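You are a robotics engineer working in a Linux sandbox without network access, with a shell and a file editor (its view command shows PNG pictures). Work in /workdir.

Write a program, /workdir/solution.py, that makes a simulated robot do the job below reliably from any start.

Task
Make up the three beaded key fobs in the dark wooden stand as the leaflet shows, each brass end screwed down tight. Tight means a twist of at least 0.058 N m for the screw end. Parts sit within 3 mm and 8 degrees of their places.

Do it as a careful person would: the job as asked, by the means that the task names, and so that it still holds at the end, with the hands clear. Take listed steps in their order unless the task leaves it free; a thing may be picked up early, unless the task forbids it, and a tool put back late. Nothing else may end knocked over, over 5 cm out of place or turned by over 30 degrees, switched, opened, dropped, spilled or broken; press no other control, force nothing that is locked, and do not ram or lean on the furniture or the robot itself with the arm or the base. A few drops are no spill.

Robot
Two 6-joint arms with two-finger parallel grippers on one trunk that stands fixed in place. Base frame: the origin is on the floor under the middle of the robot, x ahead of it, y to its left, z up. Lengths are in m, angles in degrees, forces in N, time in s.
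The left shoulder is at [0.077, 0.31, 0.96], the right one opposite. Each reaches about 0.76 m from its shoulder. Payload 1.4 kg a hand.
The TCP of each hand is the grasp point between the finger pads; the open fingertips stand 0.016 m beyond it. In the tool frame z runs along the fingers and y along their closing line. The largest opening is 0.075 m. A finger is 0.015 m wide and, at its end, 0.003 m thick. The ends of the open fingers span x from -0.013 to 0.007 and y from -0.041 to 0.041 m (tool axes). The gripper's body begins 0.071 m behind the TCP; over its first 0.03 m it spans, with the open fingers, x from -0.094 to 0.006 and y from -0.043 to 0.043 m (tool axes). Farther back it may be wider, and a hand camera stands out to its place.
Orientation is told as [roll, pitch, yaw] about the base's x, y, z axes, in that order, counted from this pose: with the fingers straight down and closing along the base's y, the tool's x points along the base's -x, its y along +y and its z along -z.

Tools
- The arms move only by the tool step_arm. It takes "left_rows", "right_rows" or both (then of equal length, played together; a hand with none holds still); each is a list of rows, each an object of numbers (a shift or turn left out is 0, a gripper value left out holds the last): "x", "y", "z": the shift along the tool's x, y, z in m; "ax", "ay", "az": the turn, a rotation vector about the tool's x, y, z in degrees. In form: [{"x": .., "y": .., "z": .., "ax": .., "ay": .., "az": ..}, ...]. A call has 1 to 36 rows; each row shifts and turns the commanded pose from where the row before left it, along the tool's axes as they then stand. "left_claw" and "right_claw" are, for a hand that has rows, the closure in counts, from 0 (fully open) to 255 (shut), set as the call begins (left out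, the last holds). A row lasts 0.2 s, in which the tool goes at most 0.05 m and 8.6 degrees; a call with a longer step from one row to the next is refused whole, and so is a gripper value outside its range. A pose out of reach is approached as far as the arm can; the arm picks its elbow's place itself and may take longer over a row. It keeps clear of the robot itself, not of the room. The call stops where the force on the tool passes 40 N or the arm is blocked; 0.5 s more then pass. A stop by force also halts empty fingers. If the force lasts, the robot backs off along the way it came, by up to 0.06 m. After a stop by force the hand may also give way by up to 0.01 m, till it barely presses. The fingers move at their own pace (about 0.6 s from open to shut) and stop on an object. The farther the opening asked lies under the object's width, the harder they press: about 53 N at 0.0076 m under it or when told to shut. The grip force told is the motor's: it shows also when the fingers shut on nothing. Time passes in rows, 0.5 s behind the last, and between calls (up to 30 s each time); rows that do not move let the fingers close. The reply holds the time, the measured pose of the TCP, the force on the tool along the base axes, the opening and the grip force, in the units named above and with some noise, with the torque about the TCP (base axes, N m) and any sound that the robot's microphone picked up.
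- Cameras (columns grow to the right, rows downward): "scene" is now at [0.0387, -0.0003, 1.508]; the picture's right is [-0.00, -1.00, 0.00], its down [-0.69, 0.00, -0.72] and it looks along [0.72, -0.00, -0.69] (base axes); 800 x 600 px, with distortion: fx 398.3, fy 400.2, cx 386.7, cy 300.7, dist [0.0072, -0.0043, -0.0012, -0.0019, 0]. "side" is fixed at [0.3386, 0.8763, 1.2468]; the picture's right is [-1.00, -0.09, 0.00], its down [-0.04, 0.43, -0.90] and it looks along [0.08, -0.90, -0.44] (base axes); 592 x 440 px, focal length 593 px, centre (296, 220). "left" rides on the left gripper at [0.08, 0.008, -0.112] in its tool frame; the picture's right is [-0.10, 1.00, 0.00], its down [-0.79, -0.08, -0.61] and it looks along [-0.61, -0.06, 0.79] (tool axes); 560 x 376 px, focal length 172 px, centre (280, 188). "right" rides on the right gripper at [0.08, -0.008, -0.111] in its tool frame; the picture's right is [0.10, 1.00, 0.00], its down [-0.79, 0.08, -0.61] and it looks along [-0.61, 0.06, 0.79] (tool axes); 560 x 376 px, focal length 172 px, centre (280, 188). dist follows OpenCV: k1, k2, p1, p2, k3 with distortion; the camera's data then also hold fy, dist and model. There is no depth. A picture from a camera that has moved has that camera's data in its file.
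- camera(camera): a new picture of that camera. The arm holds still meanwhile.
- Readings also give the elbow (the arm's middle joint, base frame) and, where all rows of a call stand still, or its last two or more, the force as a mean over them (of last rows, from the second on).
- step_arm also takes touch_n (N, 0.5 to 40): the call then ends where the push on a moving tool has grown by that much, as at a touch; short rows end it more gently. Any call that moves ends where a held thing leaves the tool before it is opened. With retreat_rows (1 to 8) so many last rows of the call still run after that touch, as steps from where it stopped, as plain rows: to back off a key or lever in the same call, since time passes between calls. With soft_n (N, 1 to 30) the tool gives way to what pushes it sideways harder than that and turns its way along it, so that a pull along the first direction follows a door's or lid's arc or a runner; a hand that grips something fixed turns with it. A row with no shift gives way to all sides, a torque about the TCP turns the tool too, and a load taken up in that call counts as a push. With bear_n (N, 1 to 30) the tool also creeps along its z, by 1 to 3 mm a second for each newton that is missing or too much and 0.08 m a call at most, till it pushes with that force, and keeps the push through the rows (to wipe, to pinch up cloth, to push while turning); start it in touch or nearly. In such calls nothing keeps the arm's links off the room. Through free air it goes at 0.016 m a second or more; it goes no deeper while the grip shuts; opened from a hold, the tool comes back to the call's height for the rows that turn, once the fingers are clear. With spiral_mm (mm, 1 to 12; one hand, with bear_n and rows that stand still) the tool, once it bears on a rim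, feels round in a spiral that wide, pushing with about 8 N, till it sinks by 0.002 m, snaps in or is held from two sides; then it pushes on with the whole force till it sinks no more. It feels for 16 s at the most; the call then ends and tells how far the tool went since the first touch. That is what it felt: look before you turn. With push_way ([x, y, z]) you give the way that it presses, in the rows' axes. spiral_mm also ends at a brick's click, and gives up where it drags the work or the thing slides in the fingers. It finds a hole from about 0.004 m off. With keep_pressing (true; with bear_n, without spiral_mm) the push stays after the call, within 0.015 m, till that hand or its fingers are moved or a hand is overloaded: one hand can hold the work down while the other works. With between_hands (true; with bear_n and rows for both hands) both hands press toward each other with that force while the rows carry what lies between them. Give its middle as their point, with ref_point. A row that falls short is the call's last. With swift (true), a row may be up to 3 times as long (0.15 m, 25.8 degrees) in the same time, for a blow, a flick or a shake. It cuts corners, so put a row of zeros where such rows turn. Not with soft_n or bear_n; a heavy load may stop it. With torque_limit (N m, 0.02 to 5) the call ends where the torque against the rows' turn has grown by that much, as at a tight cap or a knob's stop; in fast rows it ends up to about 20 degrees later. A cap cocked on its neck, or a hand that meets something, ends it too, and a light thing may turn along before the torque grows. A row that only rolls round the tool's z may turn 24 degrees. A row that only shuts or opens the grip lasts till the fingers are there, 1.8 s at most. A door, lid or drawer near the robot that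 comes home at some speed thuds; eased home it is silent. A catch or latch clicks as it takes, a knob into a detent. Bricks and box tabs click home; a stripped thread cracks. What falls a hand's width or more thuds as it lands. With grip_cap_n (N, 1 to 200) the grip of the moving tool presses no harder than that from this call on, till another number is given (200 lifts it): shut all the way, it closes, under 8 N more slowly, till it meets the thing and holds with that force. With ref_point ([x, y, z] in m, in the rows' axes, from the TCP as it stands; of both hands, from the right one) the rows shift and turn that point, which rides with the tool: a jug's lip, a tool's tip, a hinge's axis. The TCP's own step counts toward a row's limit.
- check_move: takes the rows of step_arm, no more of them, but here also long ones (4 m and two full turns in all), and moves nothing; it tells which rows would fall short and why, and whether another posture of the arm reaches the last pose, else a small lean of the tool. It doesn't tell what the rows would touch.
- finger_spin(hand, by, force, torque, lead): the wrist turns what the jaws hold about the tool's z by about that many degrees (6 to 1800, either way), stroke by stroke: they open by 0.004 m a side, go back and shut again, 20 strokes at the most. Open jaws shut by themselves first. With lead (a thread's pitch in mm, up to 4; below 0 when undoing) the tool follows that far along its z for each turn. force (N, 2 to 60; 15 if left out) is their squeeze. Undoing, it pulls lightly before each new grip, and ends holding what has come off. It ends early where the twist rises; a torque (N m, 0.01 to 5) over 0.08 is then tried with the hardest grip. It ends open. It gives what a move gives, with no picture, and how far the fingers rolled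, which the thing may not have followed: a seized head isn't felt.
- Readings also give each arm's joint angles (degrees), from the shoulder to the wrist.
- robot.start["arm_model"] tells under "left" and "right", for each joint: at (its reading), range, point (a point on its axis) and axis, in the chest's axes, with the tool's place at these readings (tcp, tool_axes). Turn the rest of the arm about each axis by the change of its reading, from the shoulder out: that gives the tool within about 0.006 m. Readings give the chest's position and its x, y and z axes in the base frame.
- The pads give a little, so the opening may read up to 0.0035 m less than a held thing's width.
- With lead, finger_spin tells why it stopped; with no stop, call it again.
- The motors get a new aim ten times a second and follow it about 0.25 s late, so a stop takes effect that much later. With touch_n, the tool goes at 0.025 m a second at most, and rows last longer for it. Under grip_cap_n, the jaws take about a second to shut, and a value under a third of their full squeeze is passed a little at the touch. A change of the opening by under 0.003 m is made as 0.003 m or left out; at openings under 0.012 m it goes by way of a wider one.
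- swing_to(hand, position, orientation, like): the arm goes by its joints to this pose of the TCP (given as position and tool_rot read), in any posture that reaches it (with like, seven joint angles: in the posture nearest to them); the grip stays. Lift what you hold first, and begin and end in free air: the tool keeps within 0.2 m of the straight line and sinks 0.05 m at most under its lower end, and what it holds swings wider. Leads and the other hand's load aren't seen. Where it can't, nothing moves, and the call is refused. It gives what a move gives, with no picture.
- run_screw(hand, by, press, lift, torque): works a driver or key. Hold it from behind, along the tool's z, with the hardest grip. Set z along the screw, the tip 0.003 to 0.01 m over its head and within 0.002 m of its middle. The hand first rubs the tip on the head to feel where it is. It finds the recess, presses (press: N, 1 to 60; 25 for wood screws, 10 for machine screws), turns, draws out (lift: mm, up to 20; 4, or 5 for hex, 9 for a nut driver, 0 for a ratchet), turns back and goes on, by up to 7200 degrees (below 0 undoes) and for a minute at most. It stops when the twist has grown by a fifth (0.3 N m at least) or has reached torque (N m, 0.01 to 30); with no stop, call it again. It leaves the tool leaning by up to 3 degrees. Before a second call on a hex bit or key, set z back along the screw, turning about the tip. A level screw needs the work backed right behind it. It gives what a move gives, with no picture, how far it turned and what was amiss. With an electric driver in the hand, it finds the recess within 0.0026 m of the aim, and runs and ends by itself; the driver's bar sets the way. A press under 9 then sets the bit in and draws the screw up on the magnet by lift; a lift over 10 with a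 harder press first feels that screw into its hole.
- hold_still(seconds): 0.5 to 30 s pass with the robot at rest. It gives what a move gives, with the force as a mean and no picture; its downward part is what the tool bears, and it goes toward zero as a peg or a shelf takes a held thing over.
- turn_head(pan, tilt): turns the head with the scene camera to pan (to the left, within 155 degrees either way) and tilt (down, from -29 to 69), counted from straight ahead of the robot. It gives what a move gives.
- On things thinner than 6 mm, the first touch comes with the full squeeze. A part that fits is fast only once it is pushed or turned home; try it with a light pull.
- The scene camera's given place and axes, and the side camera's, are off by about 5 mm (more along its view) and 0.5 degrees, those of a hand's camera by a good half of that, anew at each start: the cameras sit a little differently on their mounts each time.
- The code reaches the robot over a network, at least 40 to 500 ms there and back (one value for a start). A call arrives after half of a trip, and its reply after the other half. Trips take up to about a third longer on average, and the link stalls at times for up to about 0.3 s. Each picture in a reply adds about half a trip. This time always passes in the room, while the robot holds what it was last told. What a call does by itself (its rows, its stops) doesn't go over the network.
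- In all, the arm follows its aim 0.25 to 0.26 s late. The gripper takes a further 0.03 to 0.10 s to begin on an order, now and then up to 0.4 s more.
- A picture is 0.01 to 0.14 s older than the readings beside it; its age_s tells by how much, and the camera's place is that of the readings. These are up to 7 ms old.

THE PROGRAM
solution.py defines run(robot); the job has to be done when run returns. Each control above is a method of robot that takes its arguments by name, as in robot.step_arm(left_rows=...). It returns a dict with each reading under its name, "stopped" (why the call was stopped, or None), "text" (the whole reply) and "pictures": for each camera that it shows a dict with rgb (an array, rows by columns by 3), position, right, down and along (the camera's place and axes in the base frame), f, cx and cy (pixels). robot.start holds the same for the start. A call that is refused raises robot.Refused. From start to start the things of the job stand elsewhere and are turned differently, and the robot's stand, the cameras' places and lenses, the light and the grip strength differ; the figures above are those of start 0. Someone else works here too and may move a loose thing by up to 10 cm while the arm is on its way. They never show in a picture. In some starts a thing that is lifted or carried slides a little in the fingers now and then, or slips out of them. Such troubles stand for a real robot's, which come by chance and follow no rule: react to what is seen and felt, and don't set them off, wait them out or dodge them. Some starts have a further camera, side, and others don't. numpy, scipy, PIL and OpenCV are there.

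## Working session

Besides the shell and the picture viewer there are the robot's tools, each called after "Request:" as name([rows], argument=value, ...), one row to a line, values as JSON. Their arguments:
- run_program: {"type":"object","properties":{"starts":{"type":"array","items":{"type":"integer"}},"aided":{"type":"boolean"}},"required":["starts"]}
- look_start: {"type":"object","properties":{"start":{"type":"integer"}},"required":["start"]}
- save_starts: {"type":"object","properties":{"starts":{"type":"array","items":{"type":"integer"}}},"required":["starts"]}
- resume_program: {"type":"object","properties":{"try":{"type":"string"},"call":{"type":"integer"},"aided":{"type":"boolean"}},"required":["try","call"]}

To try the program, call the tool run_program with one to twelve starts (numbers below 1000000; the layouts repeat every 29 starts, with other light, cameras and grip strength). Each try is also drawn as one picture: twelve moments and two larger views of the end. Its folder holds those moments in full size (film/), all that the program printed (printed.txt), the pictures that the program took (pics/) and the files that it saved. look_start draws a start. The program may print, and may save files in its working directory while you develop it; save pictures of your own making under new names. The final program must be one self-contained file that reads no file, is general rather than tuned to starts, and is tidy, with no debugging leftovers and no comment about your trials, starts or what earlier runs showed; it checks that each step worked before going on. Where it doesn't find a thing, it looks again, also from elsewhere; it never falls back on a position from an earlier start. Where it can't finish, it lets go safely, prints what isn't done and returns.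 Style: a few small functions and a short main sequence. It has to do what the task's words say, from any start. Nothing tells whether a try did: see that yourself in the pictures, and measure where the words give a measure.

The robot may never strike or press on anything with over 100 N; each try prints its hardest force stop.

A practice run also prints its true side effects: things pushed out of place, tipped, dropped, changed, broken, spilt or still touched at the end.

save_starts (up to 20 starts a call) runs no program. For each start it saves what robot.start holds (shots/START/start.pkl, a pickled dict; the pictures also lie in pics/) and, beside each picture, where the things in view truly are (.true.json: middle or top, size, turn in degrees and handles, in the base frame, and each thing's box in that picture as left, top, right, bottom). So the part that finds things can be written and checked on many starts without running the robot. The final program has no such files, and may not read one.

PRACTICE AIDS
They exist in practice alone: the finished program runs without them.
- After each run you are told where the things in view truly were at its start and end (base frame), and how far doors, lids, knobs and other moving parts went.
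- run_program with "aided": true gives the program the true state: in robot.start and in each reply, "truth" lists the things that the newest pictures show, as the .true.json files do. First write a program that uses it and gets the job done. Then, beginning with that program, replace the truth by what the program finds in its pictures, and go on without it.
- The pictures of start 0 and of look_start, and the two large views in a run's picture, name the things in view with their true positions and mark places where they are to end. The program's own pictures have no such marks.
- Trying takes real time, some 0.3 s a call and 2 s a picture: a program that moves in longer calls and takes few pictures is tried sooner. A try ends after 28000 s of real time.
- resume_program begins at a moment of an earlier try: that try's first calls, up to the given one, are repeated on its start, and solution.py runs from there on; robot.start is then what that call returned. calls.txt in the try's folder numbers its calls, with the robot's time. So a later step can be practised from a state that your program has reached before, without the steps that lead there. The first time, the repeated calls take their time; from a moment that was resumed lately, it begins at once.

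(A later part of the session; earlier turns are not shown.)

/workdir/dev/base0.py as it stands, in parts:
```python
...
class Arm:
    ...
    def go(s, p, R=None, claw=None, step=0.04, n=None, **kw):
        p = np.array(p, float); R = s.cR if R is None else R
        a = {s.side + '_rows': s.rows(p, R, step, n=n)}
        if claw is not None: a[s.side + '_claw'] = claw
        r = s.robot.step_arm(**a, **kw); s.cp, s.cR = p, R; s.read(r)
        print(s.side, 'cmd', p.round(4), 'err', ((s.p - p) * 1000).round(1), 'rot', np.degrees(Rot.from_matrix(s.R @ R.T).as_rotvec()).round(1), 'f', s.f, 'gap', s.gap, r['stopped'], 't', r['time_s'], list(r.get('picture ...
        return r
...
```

View /workdir/runs/003_start0/film.png

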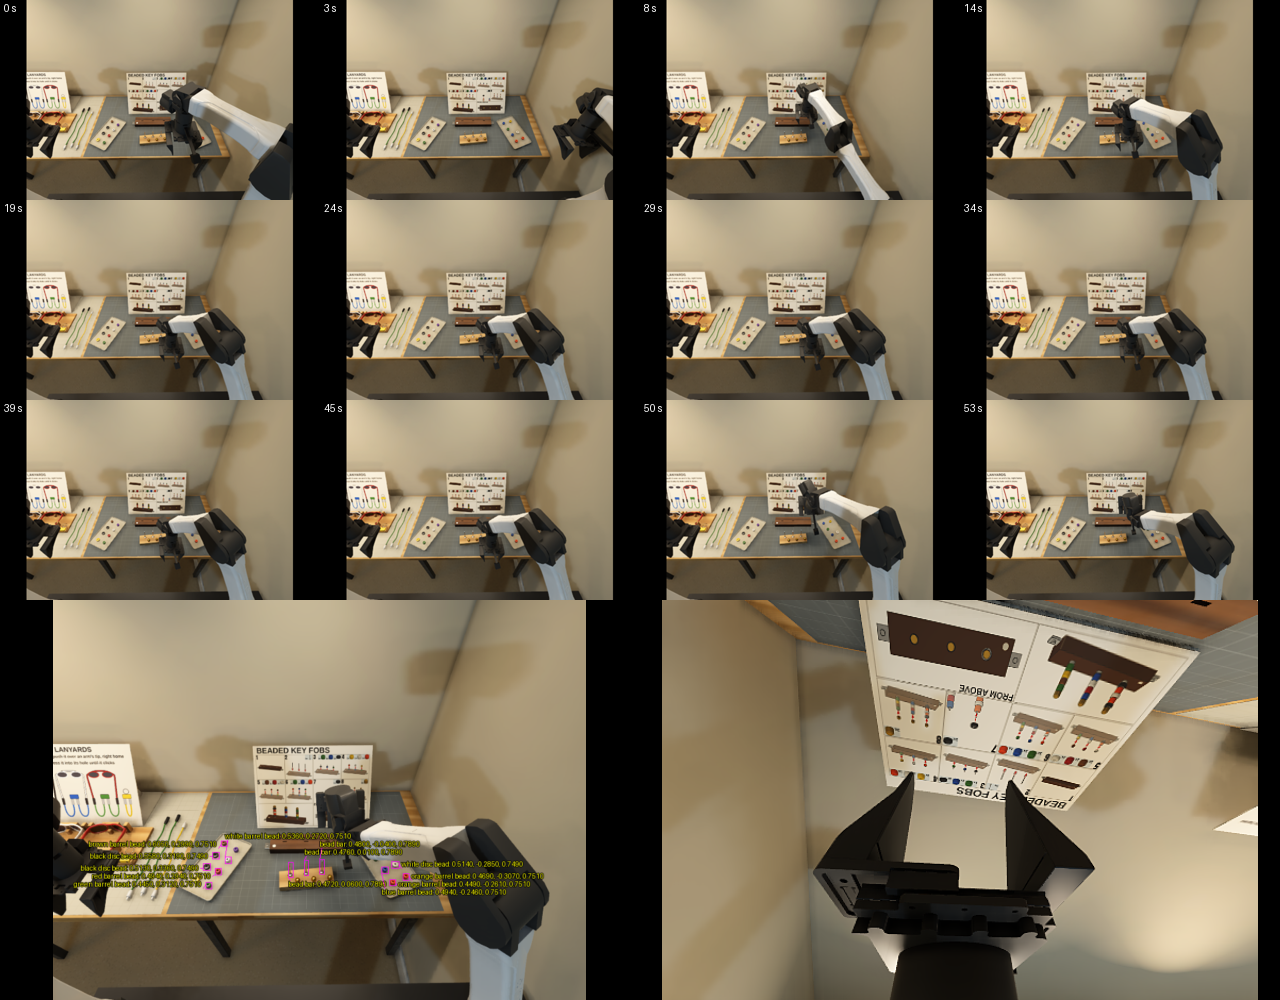

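```bash
cd /workdir; cat > v/a.py <<'E'
import cv2,numpy as np
d='runs/003_start0/pics/'
ims=[cv2.resize(cv2.imread(d+f'{n}_right.png')[::-1,::-1],None,fx=1.7,fy=1.7,interpolation=cv2.INTER_CUBIC) for n in ['009','013','020','068']]
cv2.imwrite('v/a.png',np.vstack([np.hstack(ims[:2]),np.hstack(ims[2:])]))
E
python3 v/a.py; python3 - <<'E'
import pickle,numpy as np
np.set_printoptions(precision=4,suppress=True)
from scipy.spatial.transform import Rotation as Rot
for i in [0,1,2,3]:
  s=pickle.load(open(f'/workdir/shots/{i}/start.pkl','rb'))
  for side in ['left','right']:
    m=s['arm_model'][side]
    P=np.array(m['point']);A=np.array(m['axis']);q=np.array(m['at']);tcp=np.array(m['tcp']);T=np.array(m['tool_axes']).T
    for j in range(7):
        if j==2: continue
        R=Rot.from_rotvec(-np.radians(q[j])*A[j]/np.linalg.norm(A[j])).as_matrix()
        P[j+1:]=(P[j+1:]-P[j])@R.T+P[j];A[j+1:]=A[j+1:]@R.T;tcp=R@(tcp-P[j])+P[j];T=R@T
    if i<2: print(i,side);print(np.hstack([P,A]));print(tcp);print(T)
E
```

```text
0 left
[[ 0.06    0.3    -0.0409  0.      0.     -1.    ]
 [ 0.08    0.2999 -0.      0.      1.      0.    ]
 [ 0.08    0.2999 -0.      0.      0.      0.    ]
 [ 0.0799  0.3     0.264   0.      1.     -0.    ]
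 [ 0.0199  0.3     0.5091  0.      1.     -0.    ]
 [-0.0196  0.3     0.583  -1.      0.     -0.0002]
 [ 0.0199  0.2646  0.583   0.0001  1.     -0.    ]]
[0.0639 0.1336 0.583 ]
[[ 1.     -0.0001 -0.0001]
 [-0.0001  0.     -1.    ]
 [ 0.0002  1.      0.    ]]
0 right
[[ 0.06   -0.3    -0.0409  0.      0.      1.    ]
 [ 0.08   -0.3    -0.      0.      1.      0.    ]
 [ 0.08   -0.3    -0.      0.      0.      0.    ]
 [ 0.0801 -0.3     0.264   0.      1.     -0.    ]
 [ 0.02   -0.3     0.5089  0.      1.      0.    ]
 [-0.0195 -0.3     0.5829  1.      0.0001 -0.0001]
 [ 0.02   -0.2647  0.583  -0.      1.     -0.    ]]
[ 0.064  -0.1337  0.583 ]
[[ 1.     -0.0002 -0.    ]
 [ 0.     -0.      1.    ]
 [-0.0002 -1.     -0.    ]]
1 left
[[ 0.06    0.3    -0.0409  0.      0.     -1.    ]
 [ 0.08    0.3    -0.      0.      1.      0.    ]
 [ 0.08    0.3    -0.      0.      0.      0.    ]
 [ 0.08    0.2999  0.264   0.      1.      0.    ]
 [ 0.02    0.3     0.5089  0.      1.      0.    ]
 [-0.0195  0.3     0.583  -1.      0.      0.0001]
 [ 0.02    0.2647  0.5831  0.      1.     -0.    ]]
[0.064  0.1337 0.583 ]
[[ 1.      0.0002 -0.    ]
 [-0.0001  0.     -1.    ]
 [-0.0002  1.      0.    ]]
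1 right
[[ 0.06   -0.3    -0.0409  0.      0.      1.    ]
 [ 0.08   -0.3     0.      0.      1.      0.    ]
 [ 0.08   -0.3     0.      0.      0.      0.    ]
 [ 0.08   -0.2999  0.264   0.      1.      0.    ]
 [ 0.0199 -0.2999  0.5091  0.      1.     -0.    ]
 [-0.0195 -0.3     0.5831  1.     -0.     -0.0001]
 [ 0.02   -0.2646  0.5831 -0.0001  1.     -0.    ]]
[ 0.064  -0.1336  0.5831]
[[ 1.     -0.0001 -0.0001]
 [ 0.0001 -0.      1.    ]
 [-0.0001 -1.     -0.    ]]
```

View /workdir/v/a.png

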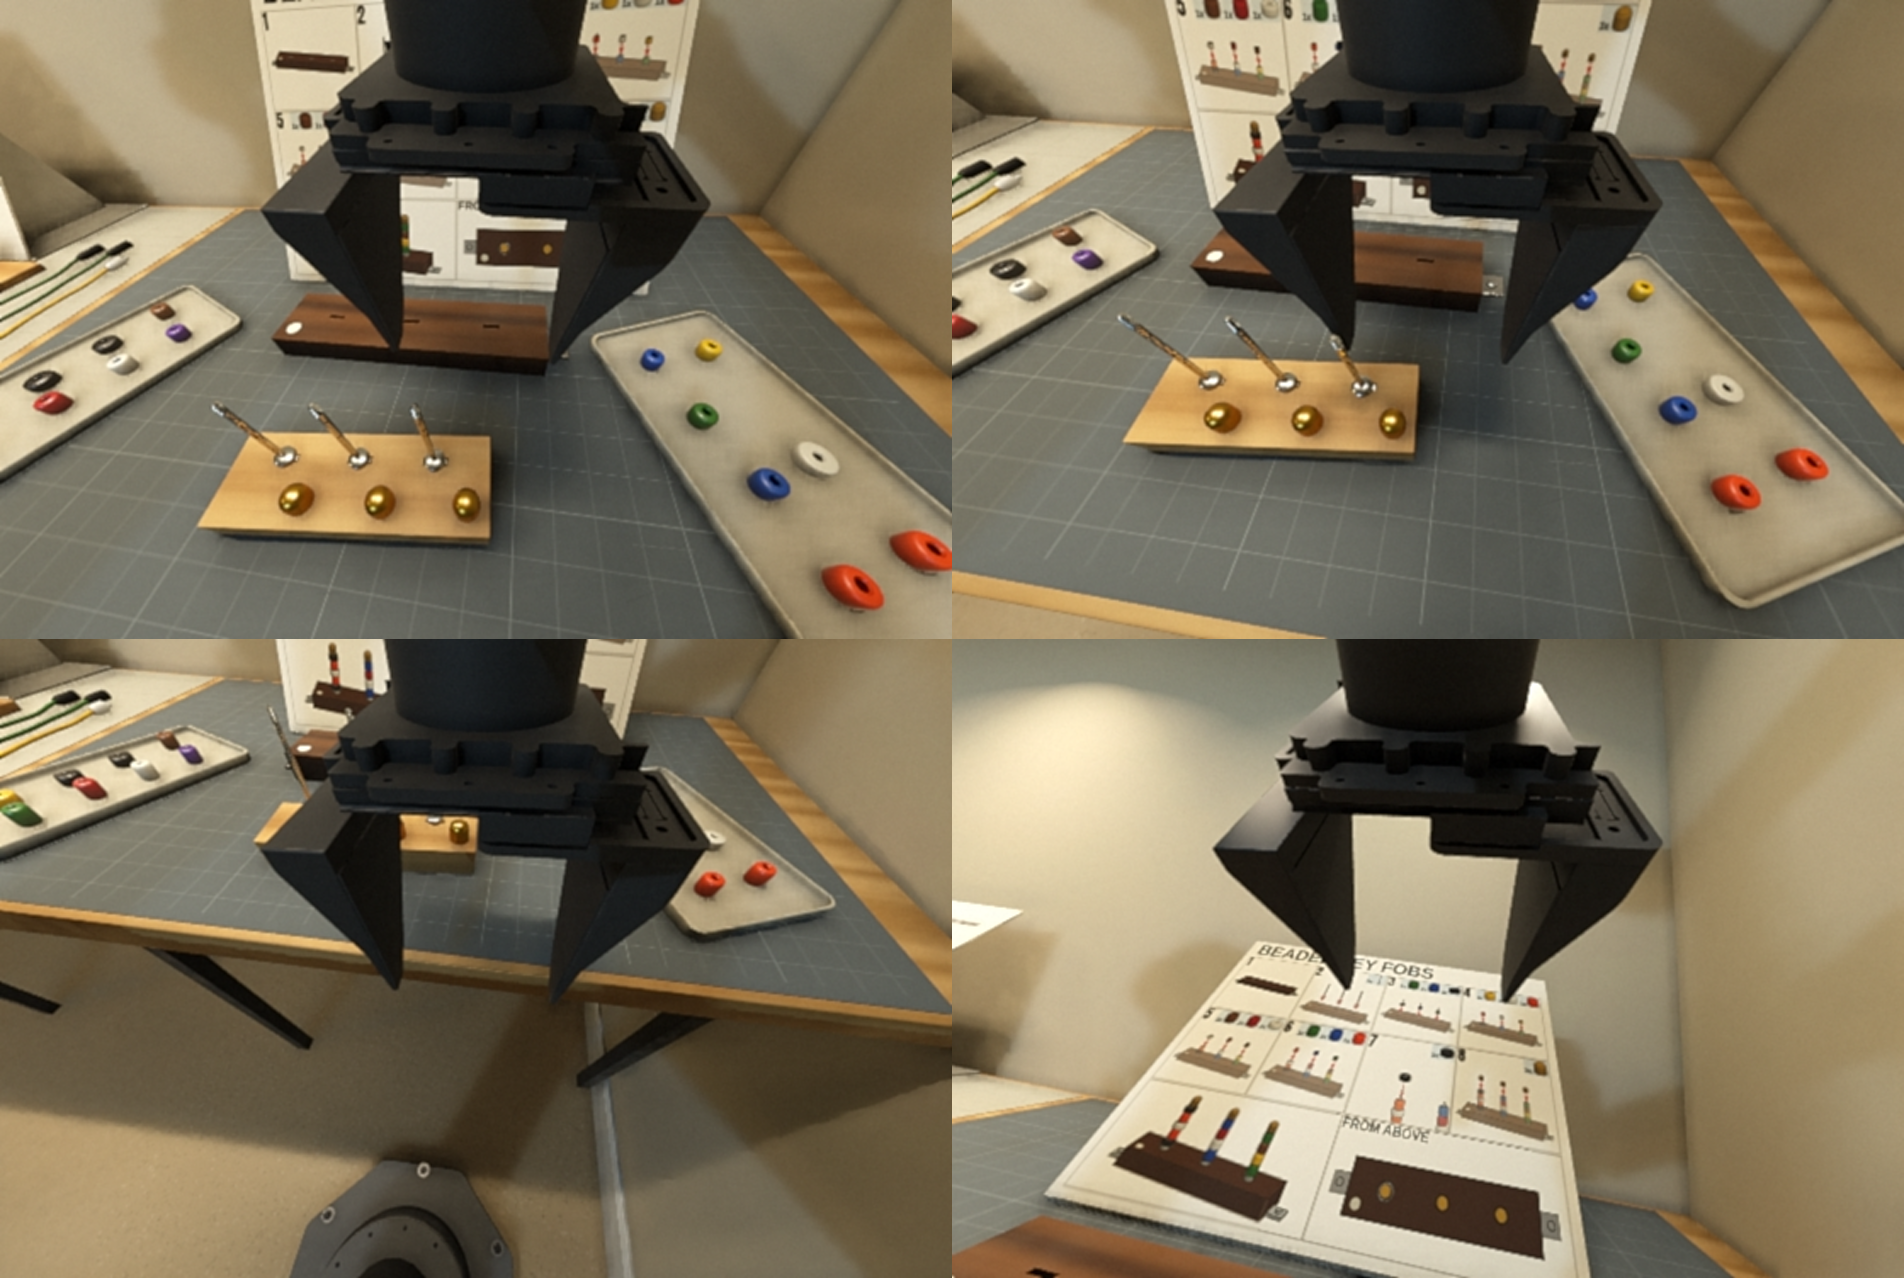

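```bash
cd /workdir; cat > dev/geo.py <<'E'
import numpy as np, cv2, pickle, json, glob
from scipy.spatial.transform import Rotation as Rot
np.set_printoptions(precision=4,suppress=True,linewidth=200)
def project(p, X):
    X=np.asarray(X,float); d=X-p['position']
    z=d@p['along']; x=d@p['right']/z; y=d@p['down']/z
    if 'dist' in p:
        k1,k2,p1,p2,k3=p['dist']; r=x*x+y*y; g=1+k1*r+k2*r*r+k3*r**3
        x,y=x*g+2*p1*x*y+p2*(r+2*x*x), y*g+p1*(r+2*y*y)+2*p2*x*y
    return np.stack([p['cx']+p['f']*x,p['cy']+p.get('fy',p['f'])*y],-1)
def ortho(p,x0,x1,y0,y1,z,res):
    xs=np.arange(x1,x0,-res); ys=np.arange(y1,y0,-res)
    X=np.stack(np.broadcast_arrays(xs[:,None],ys[None,:],z),-1)
    uv=project(p,X).astype(np.float32)
    return cv2.remap(p['rgb'],uv[...,0],uv[...,1],cv2.INTER_CUBIC)
def truth(i):
    th={}
    for f in glob.glob(f'/workdir/shots/{i}/pics/*.true.json'):
        for t in json.load(open(f))['things']: th[(t['name'],tuple(t['centre']))]=t
    return list(th.values())
def start(i): return pickle.load(open(f'/workdir/shots/{i}/start.pkl','rb'))
E
cat > v/a.py <<'E'
import sys; sys.path.insert(0,'dev')
from geo import *
T=[]
for i in range(20):
    p=start(i)['pictures']['scene']
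    o=ortho(p,0.25,0.85,-0.6,0.4,0.77,0.002).copy()
    for y in (0.3,-0.3):
        for r,c in ((0.5,(0,255,0)),(0.6,(255,255,0)),(0.7,(255,0,0))):
            cv2.circle(o,(int((0.4-y)/0.002),int((0.85-0.06)/0.002)),int(r/0.002),c,1)
    cv2.putText(o,str(i),(5,25),0,0.8,(255,255,255),2)
    T.append(o[:300,:500])
cv2.imwrite('v/a.png',np.vstack([np.hstack(T[k:k+4]) for k in range(0,20,4)])[:,:,::-1])
E
python3 v/a.py
```

```text
(no output)
```

View /workdir/v/a.png

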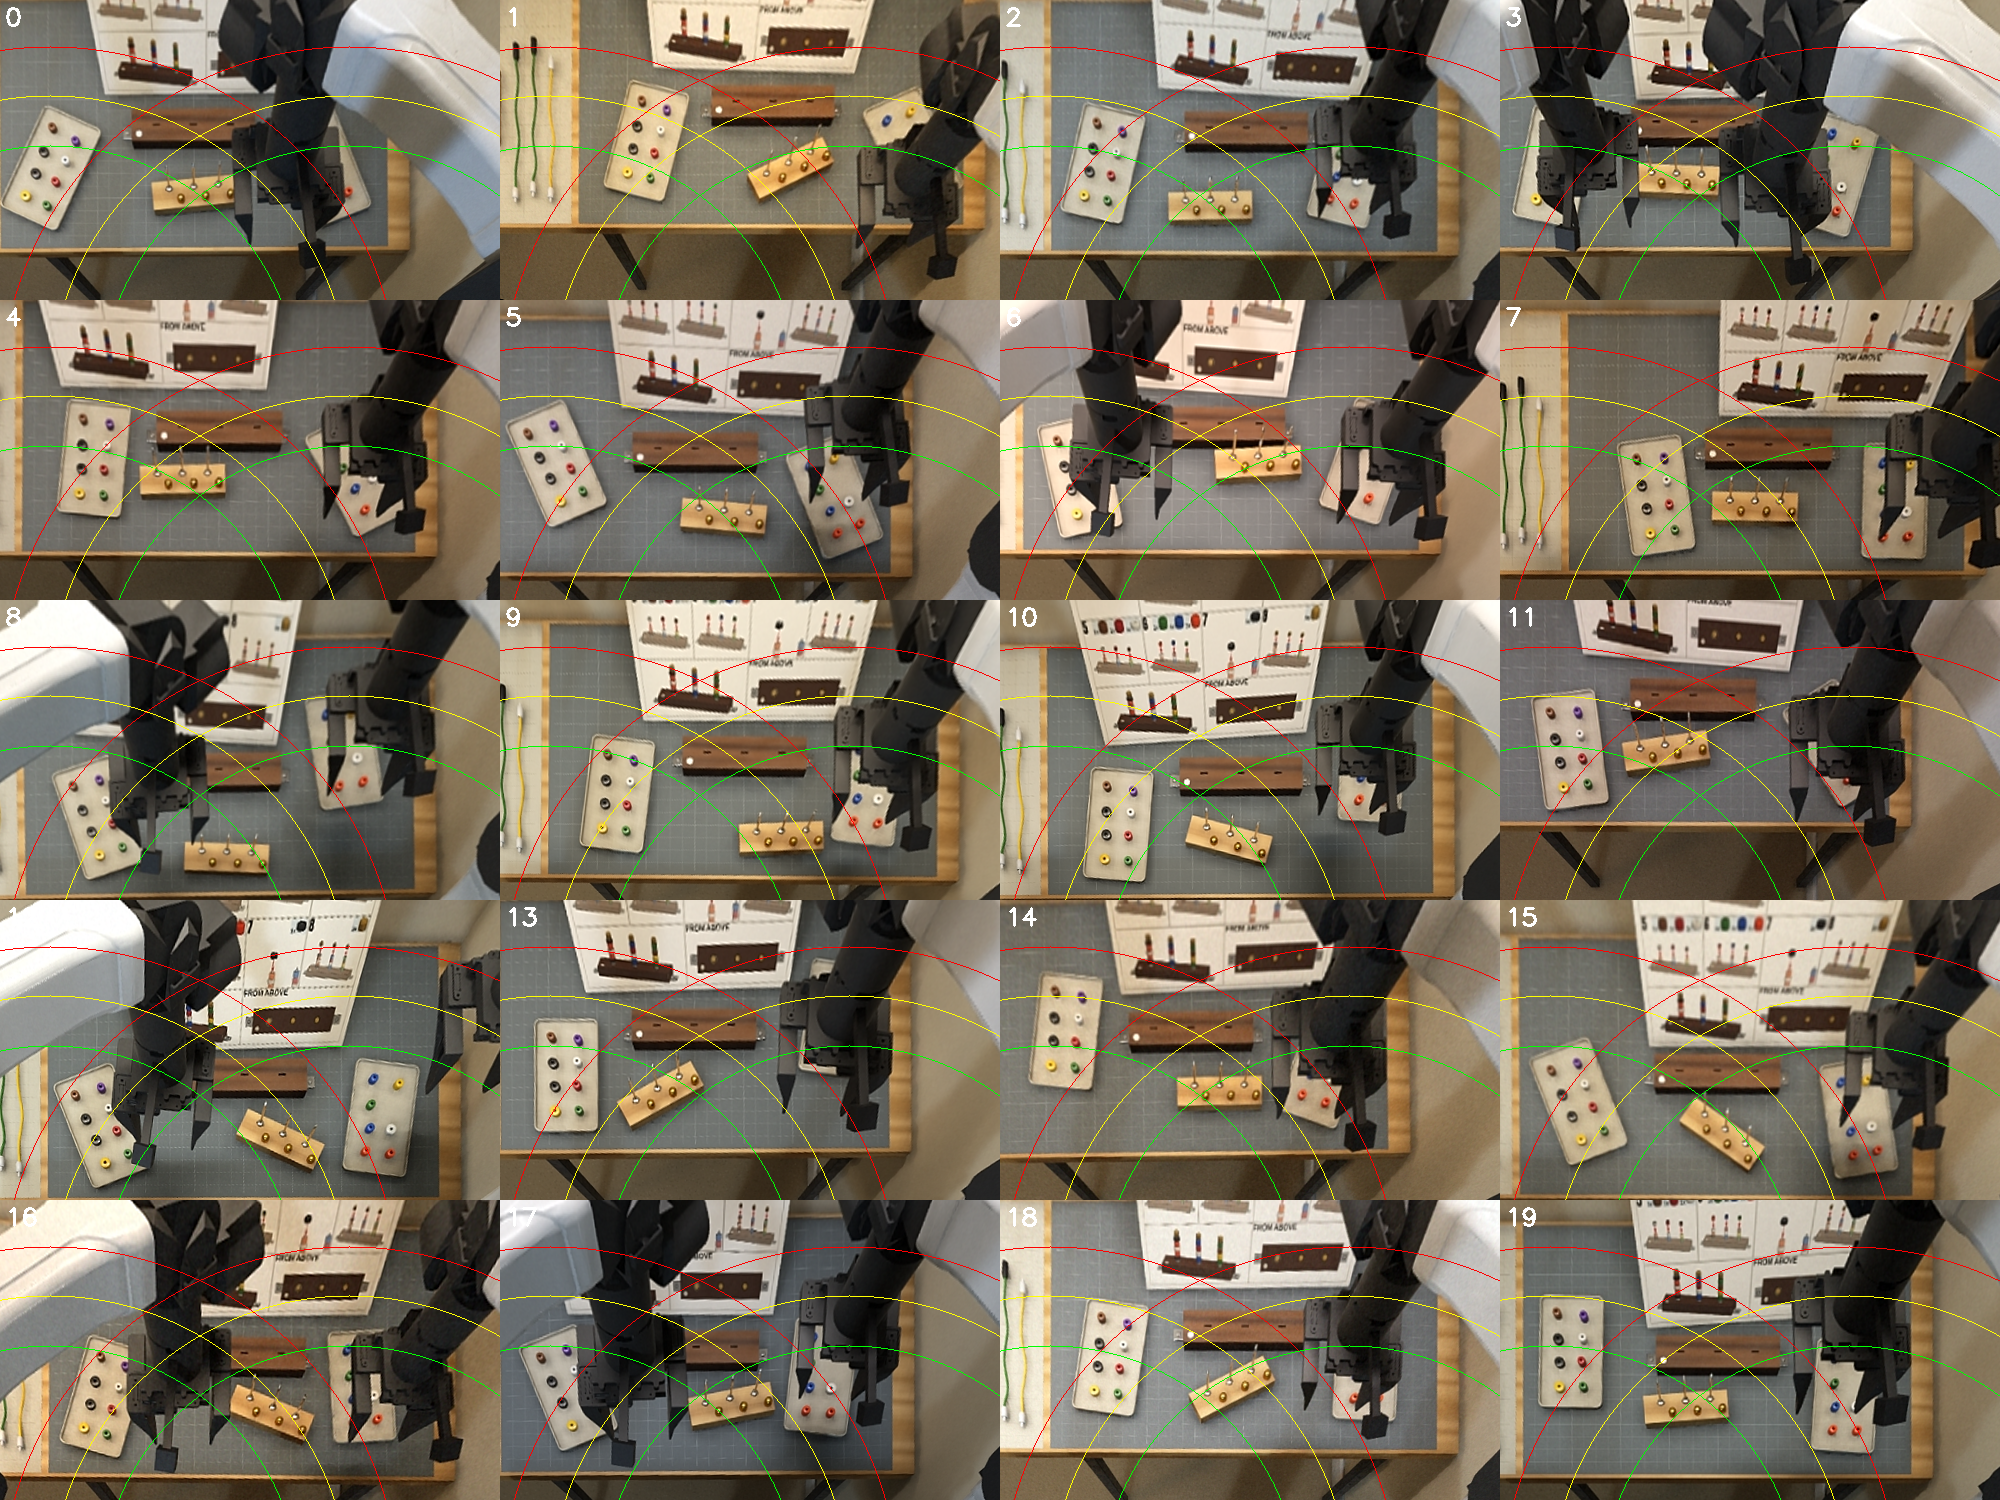

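```bash
cd /workdir; cat > v/a.py <<'E'
import sys; sys.path.insert(0,'dev')
from geo import *
L=pickle.load(open('runs/003_start0/log.pkl','rb'))
for r in L: print(list(r['pictures']),[t['name'] for t in r['truth']])
p=L[3]['pictures']['right']; print({k:v for k,v in p.items() if k!='rgb'})
o=ortho(p,0.35,0.70,-0.35,0.15,0.741,0.0004)
cv2.imwrite('v/a.png',o[:,:,::-1])
im=L[5]['pictures']['right']['rgb'][::-1,::-1]
cv2.imwrite('v/b.png',cv2.resize(im[120:290,80:340],None,fx=6,fy=6,interpolation=cv2.INTER_CUBIC)[:,:,::-1])
E
python3 v/a.py
```

```text
['scene'] ['bead bar', 'bead bar', 'bead bar', 'black disc bead', 'orange barrel bead', 'white disc bead', 'orange barrel bead', 'black disc bead', 'blue barrel bead', 'white barrel bead', 'red barrel bead', 'blue barrel bead', 'green barrel bead', 'yellow barrel bead', 'brown barrel bead', 'green barrel bead']
['right'] ['bead bar', 'bead bar', 'bead bar', 'black disc bead', 'orange barrel bead', 'white disc bead', 'orange barrel bead', 'black disc bead', 'blue barrel bead', 'white barrel bead', 'red barrel bead', 'blue barrel bead', 'green barrel bead', 'yellow barrel bead', 'brown barrel bead', 'green barrel bead']
['right'] ['bead bar', 'bead bar', 'bead bar', 'black disc bead', 'orange barrel bead', 'white disc bead', 'orange barrel bead', 'black disc bead', 'blue barrel bead', 'white barrel bead', 'red barrel bead', 'blue barrel bead', 'green barrel bead', 'yellow barrel bead', 'brown barrel bead', 'green barrel bead']
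['right'] ['bead bar', 'bead bar', 'bead bar', 'black disc bead', 'orange barrel bead', 'white disc bead', 'orange barrel bead', 'black disc bead', 'blue barrel bead', 'white barrel bead', 'red barrel bead', 'blue barrel bead', 'green barrel bead', 'yellow barrel bead', 'brown barrel bead', 'green barrel bead']
['right'] ['bead bar', 'bead bar', 'bead bar', 'black disc bead', 'orange barrel bead', 'white disc bead', 'orange barrel bead', 'black disc bead', 'blue barrel bead', 'white barrel bead', 'red barrel bead', 'blue barrel bead', 'green barrel bead', 'yellow barrel bead', 'brown barrel bead', 'green barrel bead']
['right'] ['bead bar', 'bead bar', 'bead bar', 'black disc bead', 'orange barrel bead', 'white disc bead', 'orange barrel bead', 'black disc bead', 'blue barrel bead', 'white barrel bead', 'red barrel bead', 'blue barrel bead', 'green barrel bead', 'yellow barrel bead', 'brown barrel bead', 'green barrel bead']
['right'] ['bead bar', 'bead bar', 'bead bar', 'black disc bead', 'orange barrel bead', 'white disc bead', 'orange barrel bead', 'black disc bead', 'blue barrel bead', 'white barrel bead', 'red barrel bead', 'blue barrel bead', 'green barrel bead', 'yellow barrel bead', 'brown barrel bead', 'green barrel bead']
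['right'] ['bead bar', 'bead bar', 'bead bar', 'black disc bead', 'orange barrel bead', 'white disc bead', 'orange barrel bead', 'black disc bead', 'blue barrel bead', 'white barrel bead', 'red barrel bead', 'blue barrel bead', 'green barrel bead', 'yellow barrel bead', 'brown barrel bead', 'green barrel bead']
['right'] ['bead bar', 'bead bar', 'bead bar', 'black disc bead', 'orange barrel bead', 'white disc bead', 'orange barrel bead', 'black disc bead', 'blue barrel bead', 'white barrel bead', 'red barrel bead', 'blue barrel bead', 'green barrel bead', 'yellow barrel bead', 'brown barrel bead', 'green barrel bead']
['right'] ['bead bar', 'bead bar', 'bead bar', 'black disc bead', 'orange barrel bead', 'white disc bead', 'orange barrel bead', 'black disc bead', 'blue barrel bead', 'white barrel bead', 'red barrel bead', 'blue barrel bead', 'green barrel bead', 'yellow barrel bead', 'brown barrel bead', 'green barrel bead']
['side'] ['bead bar', 'bead bar', 'bead bar', 'black disc bead', 'orange barrel bead', 'white disc bead', 'orange barrel bead', 'black disc bead', 'blue barrel bead', 'white barrel bead', 'red barrel bead', 'blue barrel bead', 'green barrel bead', 'yellow barrel bead', 'brown barrel bead', 'green barrel bead']
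{'position': array([ 0.424 , -0.065 ,  0.9772]), 'right': array([-0.1105,  0.9881,  0.1069]), 'down': array([ 0.6021, -0.0191,  0.7983]), 'along': array([ 0.7908,  0.1525, -0.5927]), 'f': 172.5, 'cx': 280.0, 'cy': 188.0, 'age_s': 0.048}
```

View /workdir/v/a.png

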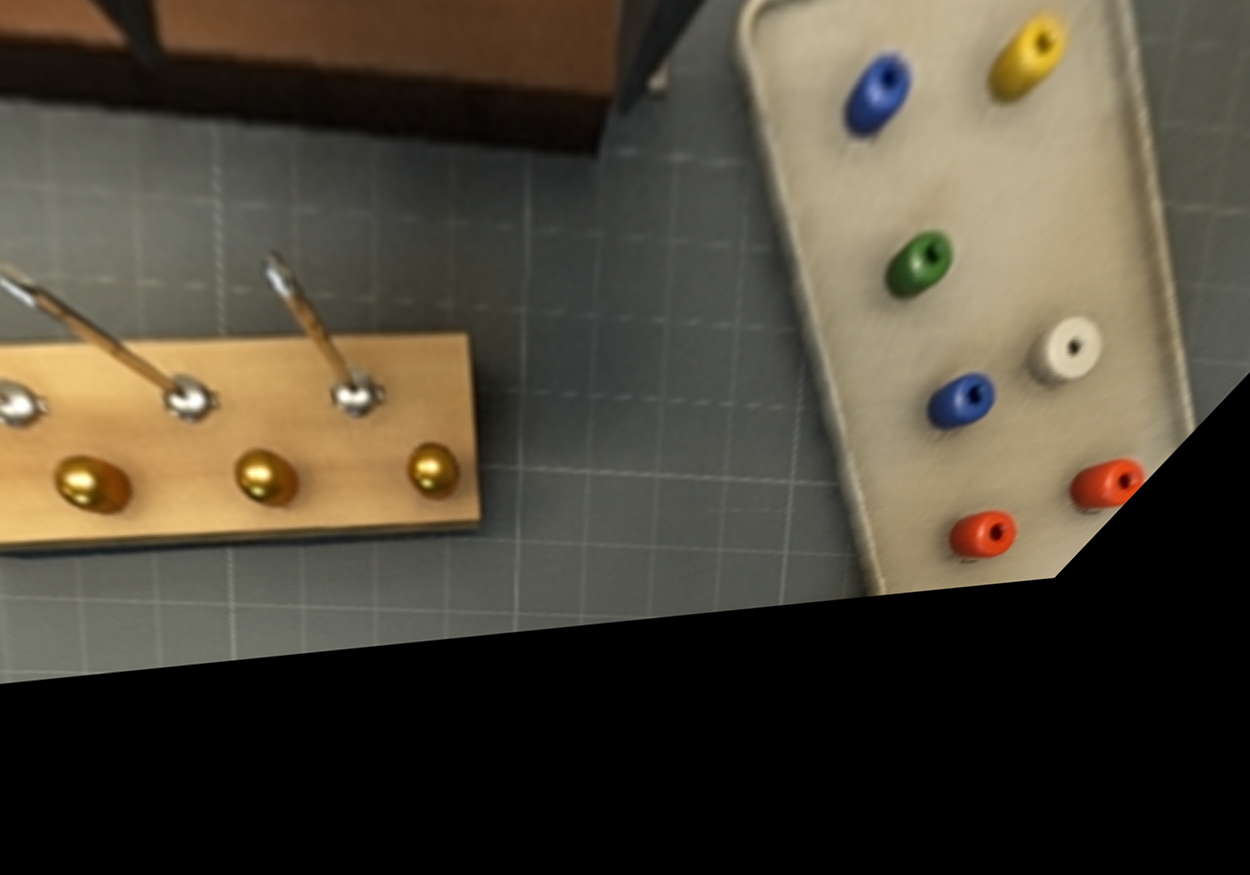

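View /workdir/v/b.png

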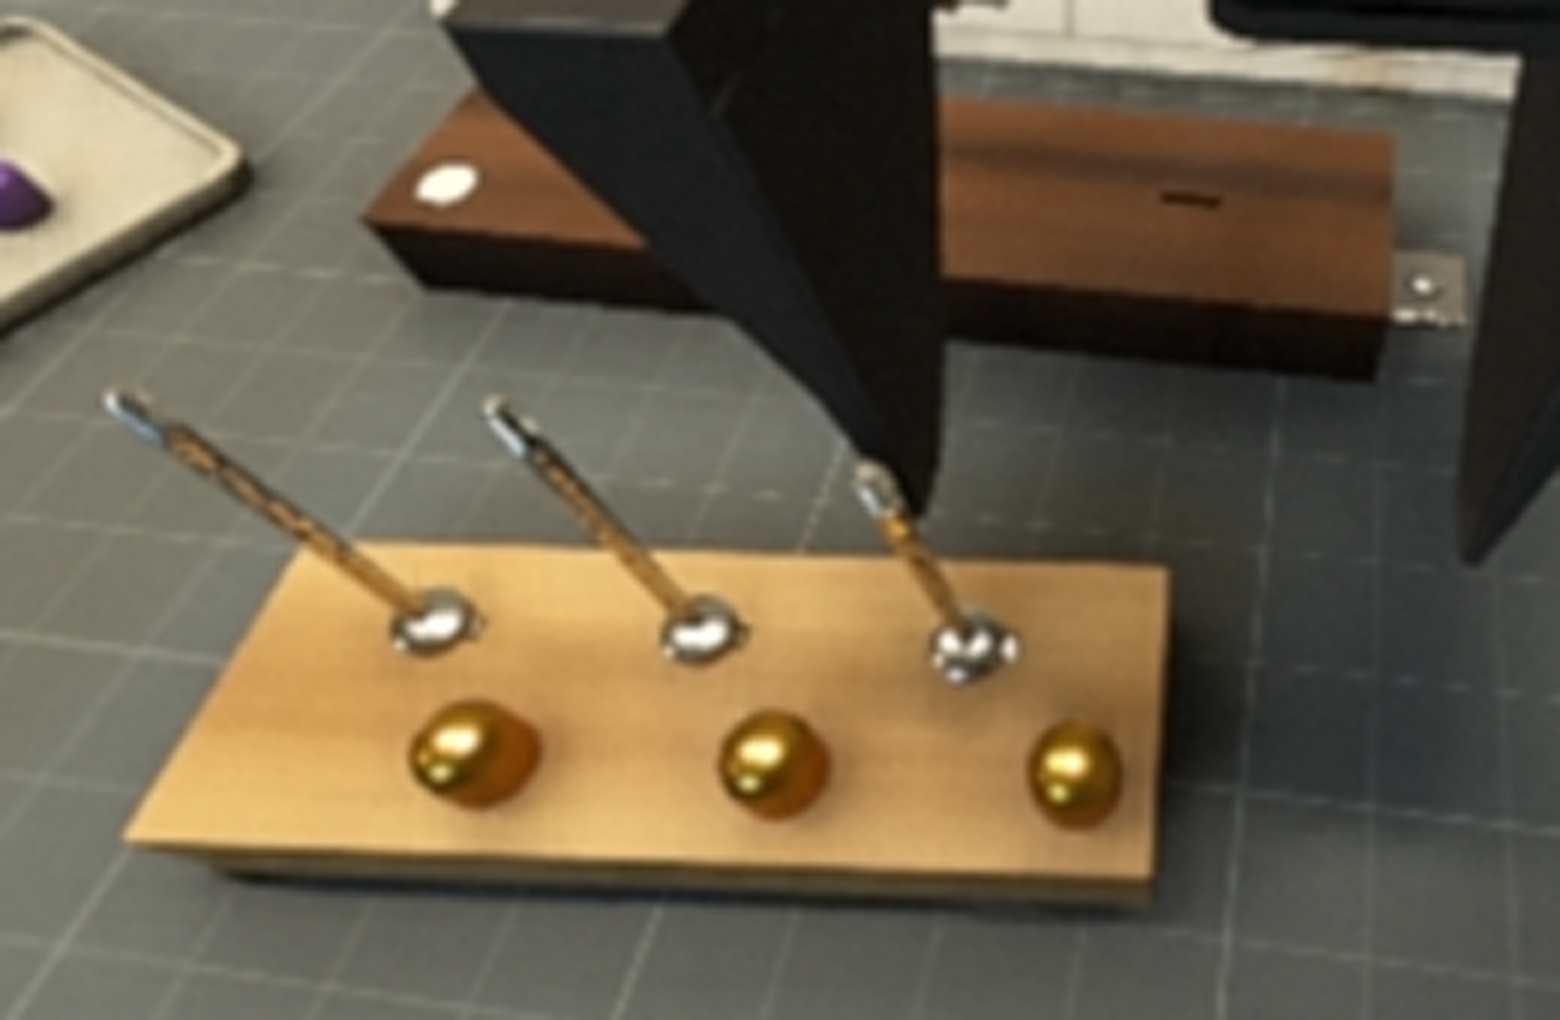

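```bash
cd /workdir; cat > dev/kin.py <<'E'
import numpy as np, cv2, pickle, os, time
from scipy.spatial.transform import Rotation as Rot
np.set_printoptions(precision=4,suppress=True,linewidth=200)
R0 = np.diag([-1.0, 1.0, -1.0])
EX, EY, EZ = np.eye(3)
def rotv(v): return cv2.Rodrigues(np.asarray(v, float))[0]
def logv(R): return Rot.from_matrix(R).as_rotvec()
def rpy(r, p, y): return Rot.from_euler('xyz', [r, p, y], degrees=True).as_matrix() @ R0
def aim(heading, tilt): return rpy(0, -tilt, heading)
SIGN = {'left': 1.0, 'right': -1.0}
def base_of(s): return np.array([0.06, 0.3 * s, 0.96])
def chain(s):
    pts = np.array([[0, 0, 0], [.02, 0, 0], [.02, 0, .264], [-.04, 0, .509], [-.04, 0, .583], [-.04, 0, .583]]) + base_of(s)
    axes = np.array([-s * EZ, EY, EY, EY, -s * EX, EY])
    return pts, axes, base_of(s) + [0.004, -s * 0.1663, 0.583], np.array([EX, s * EZ, -s * EY]).T
def fk(s, q, full=False):
    pts, axes, tcp, T = chain(s)
    R, t = np.eye(3), np.zeros(3); P, A = [], []
    for j in range(6):
        P.append(R @ pts[j] + t); A.append(R @ axes[j])
        Rj = rotv(axes[j] * q[j])
        t = t + R @ (pts[j] - Rj @ pts[j]); R = R @ Rj
    if full: return R @ tcp + t, R @ T, np.array(P), np.array(A)
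    return R @ tcp + t, R @ T
LIM = np.radians([[-148, 173], [-88, 118], [2, 175], [-88, 88], [2, 178], [-118, 118]])
def ik(s, p, R):
    w = p - 0.1663 * R[:, 2] - 0.044 * R[:, 0] - base_of(s)
    az = np.arctan2(w[1], w[0])
    M = rotv(-EZ * az) @ R @ chain(s)[3].T
    b = -s * np.arccos(np.clip(M[1, 1], -1, 1)); sg = -s
    th = np.arctan2(sg * M[0, 1], sg * M[2, 1]) % (2 * np.pi); q7 = np.arctan2(sg * M[1, 0], -sg * M[1, 2])
    x, z = np.hypot(w[0], w[1]) - 0.02 - 0.074 * np.sin(th), w[2] - 0.074 * np.cos(th)
    l1, l2, off = 0.264, np.hypot(0.06, 0.245), np.arctan2(0.06, 0.245)
    c = (x * x + z * z - l1 * l1 - l2 * l2) / (2 * l1 * l2)
    if abs(c) > 1: return None
    e = np.arccos(c); q2 = np.arctan2(x, z) - np.arctan2(l2 * np.sin(e), l1 + l2 * np.cos(e))
    q = np.array([-s * az, q2, e + off, th - q2 - e - off, abs(b), q7])
    return q if np.all((q > LIM[:, 0]) & (q < LIM[:, 1])) else None
LOG = []
class Arm:
    def __init__(a, robot, side):
        a.robot, a.side, a.s = robot, side, SIGN[side]
        a.read(robot.start)
    def read(a, r):
        a.r = r
        a.p = np.array(r[a.side + '_position']); a.R = rpy(*r[a.side + '_tool_rot'])
        a.q = np.radians(np.delete(r[a.side + '_joint angles'], 2))
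        a.f = np.array(r[a.side + '_force']); a.gap = r[a.side + '_finger_gap']
    def rows(a, poses):
        out, p, R = [], a.p, a.R
        for p1, R1 in poses:
            out.append(dict(zip(['x', 'y', 'z', 'ax', 'ay', 'az'], map(float, [*(R.T @ (p1 - p)), *np.degrees(logv(R.T @ R1))]))))
            p, R = p1, R1
        return out
    def send(a, rows, claw=None, **kw):
        for k in range(0, len(rows), 36):
            arg = {a.side + '_rows': rows[k:k + 36]}
            if claw is not None: arg[a.side + '_claw'] = int(claw)
            r = a.robot.step_arm(**arg, **kw); a.read(r)
        extra = [l for l in r['text'].split('\n') if not l.startswith(('left_', 'right_', 'time_s', 'chest', 'head')) and 'joints allow' not in l]
        if extra: print('   TEXT', extra)
        return r
    def go(a, p, R=None, claw=None, step=0.03, turn=6.0, still=0, joint=False, quiet=False, **kw):
        p = np.array(p, float); R = a.R if R is None else R
        q1 = ik(a.s, p, R)
        if q1 is None: print('UNREACHABLE', a.side, p); return None
        rv = logv(a.R.T @ R)
        n = max(1, int(np.ceil(max(np.linalg.norm(p - a.p) / step, np.degrees(np.linalg.norm(rv)) / turn))))
        if joint:
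            n = int(n * 1.3) + 1
            poses = [fk(a.s, a.q + (q1 - a.q) * (i + 1) / n) for i in range(n)]
        else:
            poses = [(a.p + (p - a.p) * (i + 1) / n, a.R @ rotv(rv * (i + 1) / n)) for i in range(n)]
        r = a.send(a.rows(poses) + [{'x': 0.0}] * still, claw, **kw)
        if not quiet: print(a.side, 'cmd', p.round(4), 'err', ((a.p - p) * 1000).round(1), 'rot', np.degrees(logv(a.R @ R.T)).round(1), 'f', a.f, 'gap', a.gap, r['stopped'], 't', r['time_s'])
        return r
    def radial(a, p): return np.degrees(np.arctan2(p[1] - 0.3 * a.s, p[0] - 0.06))
def snap(arm, cam=None, tag=''):
    cam = cam or arm.side
    r = arm.robot.camera(camera=cam)
    LOG.append(dict(pic=r['pictures'][cam], cam=cam, tag=tag, read={k: v for k, v in arm.r.items() if k != 'pictures'}, truth=r.get('truth')))
    with open('log.pkl', 'ab') as f: pickle.dump(LOG[-1], f)
    return LOG[-1]
def load(path):
    out = []
    with open(path, 'rb') as f:
        while True:
            try: out.append(pickle.load(f))
            except EOFError: return out
E
cat > v/a.py <<'E'
import sys; sys.path.insert(0,'dev')
from kin import *
from geo import start
for i in range(3):
  st=start(i)
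  for side,s in SIGN.items():
    q=np.radians(np.delete(st['arm_model'][side]['at'],2))
    p,R=fk(s,q); print(p-st[side+'_position'],np.degrees(logv(R@rpy(*st[side+'_tool_rot']).T)),np.degrees(ik(s,p,R)-q))
    c=st['pictures'][side]; print('   cam',R.T@(c['position']-p),(R.T@np.array([c['right'],c['down'],c['along']]).T).T.ravel())
E
python3 v/a.py
cat > dev/e2.py <<'E'
def run(robot):
    t0 = time.time()
    L, R = Arm(robot, 'left'), Arm(robot, 'right')
    rng = np.random.default_rng(0)
    for a in (L, R):
        a.go([0.22, 0.3 * a.s, 0.95], aim(0, 0), joint=True)
    snap(R, 'scene', 'park')
    for a in (L, R):
        n = 0
        while n < 24:
            p = np.array([rng.uniform(0.42, 0.6), a.s * rng.uniform(-0.08, 0.25), rng.uniform(0.89, 0.93)])
            Rt = aim(a.radial(p) + rng.uniform(-25, 25), rng.uniform(10, 50))
            q = ik(a.s, p, Rt)
            if q is None or q[2] < np.radians(35) or abs(q[3]) > np.radians(80) or fk(a.s, q, True)[2][4][1] < -0.3: continue
            n += 1
            a.go(p, Rt, joint=True); snap(a, tag='cal')
        a.go([0.22, 0.3 * a.s, 0.95], aim(0, 0), joint=True)
    L.go([0.45, 0.02, 0.93], aim(-10, 30), joint=True); L.go([0.45, 0.02, 0.93], aim(-10, 30))
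    for p, h, t in [([0.36, -0.1, 0.93], 70, 45), ([0.44, -0.07, 0.93], 80, 45)]:
        R.go(p, aim(h, t), joint=True); snap(R, tag='look')
    L.go(L.p, claw=200, still=4); snap(R, tag='look'); snap(L, tag='own'); snap(L, 'side'); snap(L, 'scene')
    L.go(L.p, claw=255, still=4); snap(R, tag='look'); snap(L, tag='own')
    print('real', time.time() - t0)
E
cat dev/kin.py dev/e2.py > solution.py
```

```text
[-0.0002  0.0002  0.0001] [-0.044   0.0612 -0.0174] [ 0. -0.  0. -0.  0.  0.]
   cam [ 0.0801  0.007  -0.1121] [-0.0977  0.9953 -0.0003 -0.7871 -0.0775 -0.612  -0.609  -0.0597  0.7909]
[-0.0001  0.      0.0001] [ 0.0337 -0.04    0.0394] [ 0. -0.  0. -0.  0.  0.]
   cam [ 0.0802 -0.0083 -0.1117] [ 0.0971  0.9953 -0.0001 -0.7873  0.0767 -0.6118 -0.609   0.0595  0.7909]
[0.     0.0001 0.    ] [ 0.0222  0.0022 -0.0388] [-0.  0. -0. -0.  0. -0.]
   cam [ 0.0804  0.0087 -0.1119] [-0.0972  0.9953 -0.0005 -0.787  -0.0771 -0.6122 -0.6093 -0.0591  0.7908]
[-0.     -0.0001  0.    ] [-0.0114  0.0254 -0.03  ] [ 0.  0.  0. -0.  0.  0.]
   cam [ 0.0799 -0.0073 -0.1119] [ 0.0982  0.9952 -0.0008 -0.787   0.0771 -0.6121 -0.6091  0.0607  0.7907]
[-0.      0.0001 -0.    ] [ 0.0264 -0.0332  0.0411] [-0. -0.  0.  0.  0. -0.]
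   cam [ 0.0812  0.0083 -0.1113] [-0.097   0.9953  0.0001 -0.788  -0.0768 -0.6108 -0.6079 -0.0594  0.7917]
[-0.0001 -0.0002  0.0001] [-0.0338 -0.0435 -0.0099] [ 0. -0. -0.  0.  0.  0.]
   cam [ 0.0803 -0.0074 -0.1117] [ 0.098   0.9951 -0.     -0.7878  0.0776 -0.611  -0.6081  0.06    0.7915]
```

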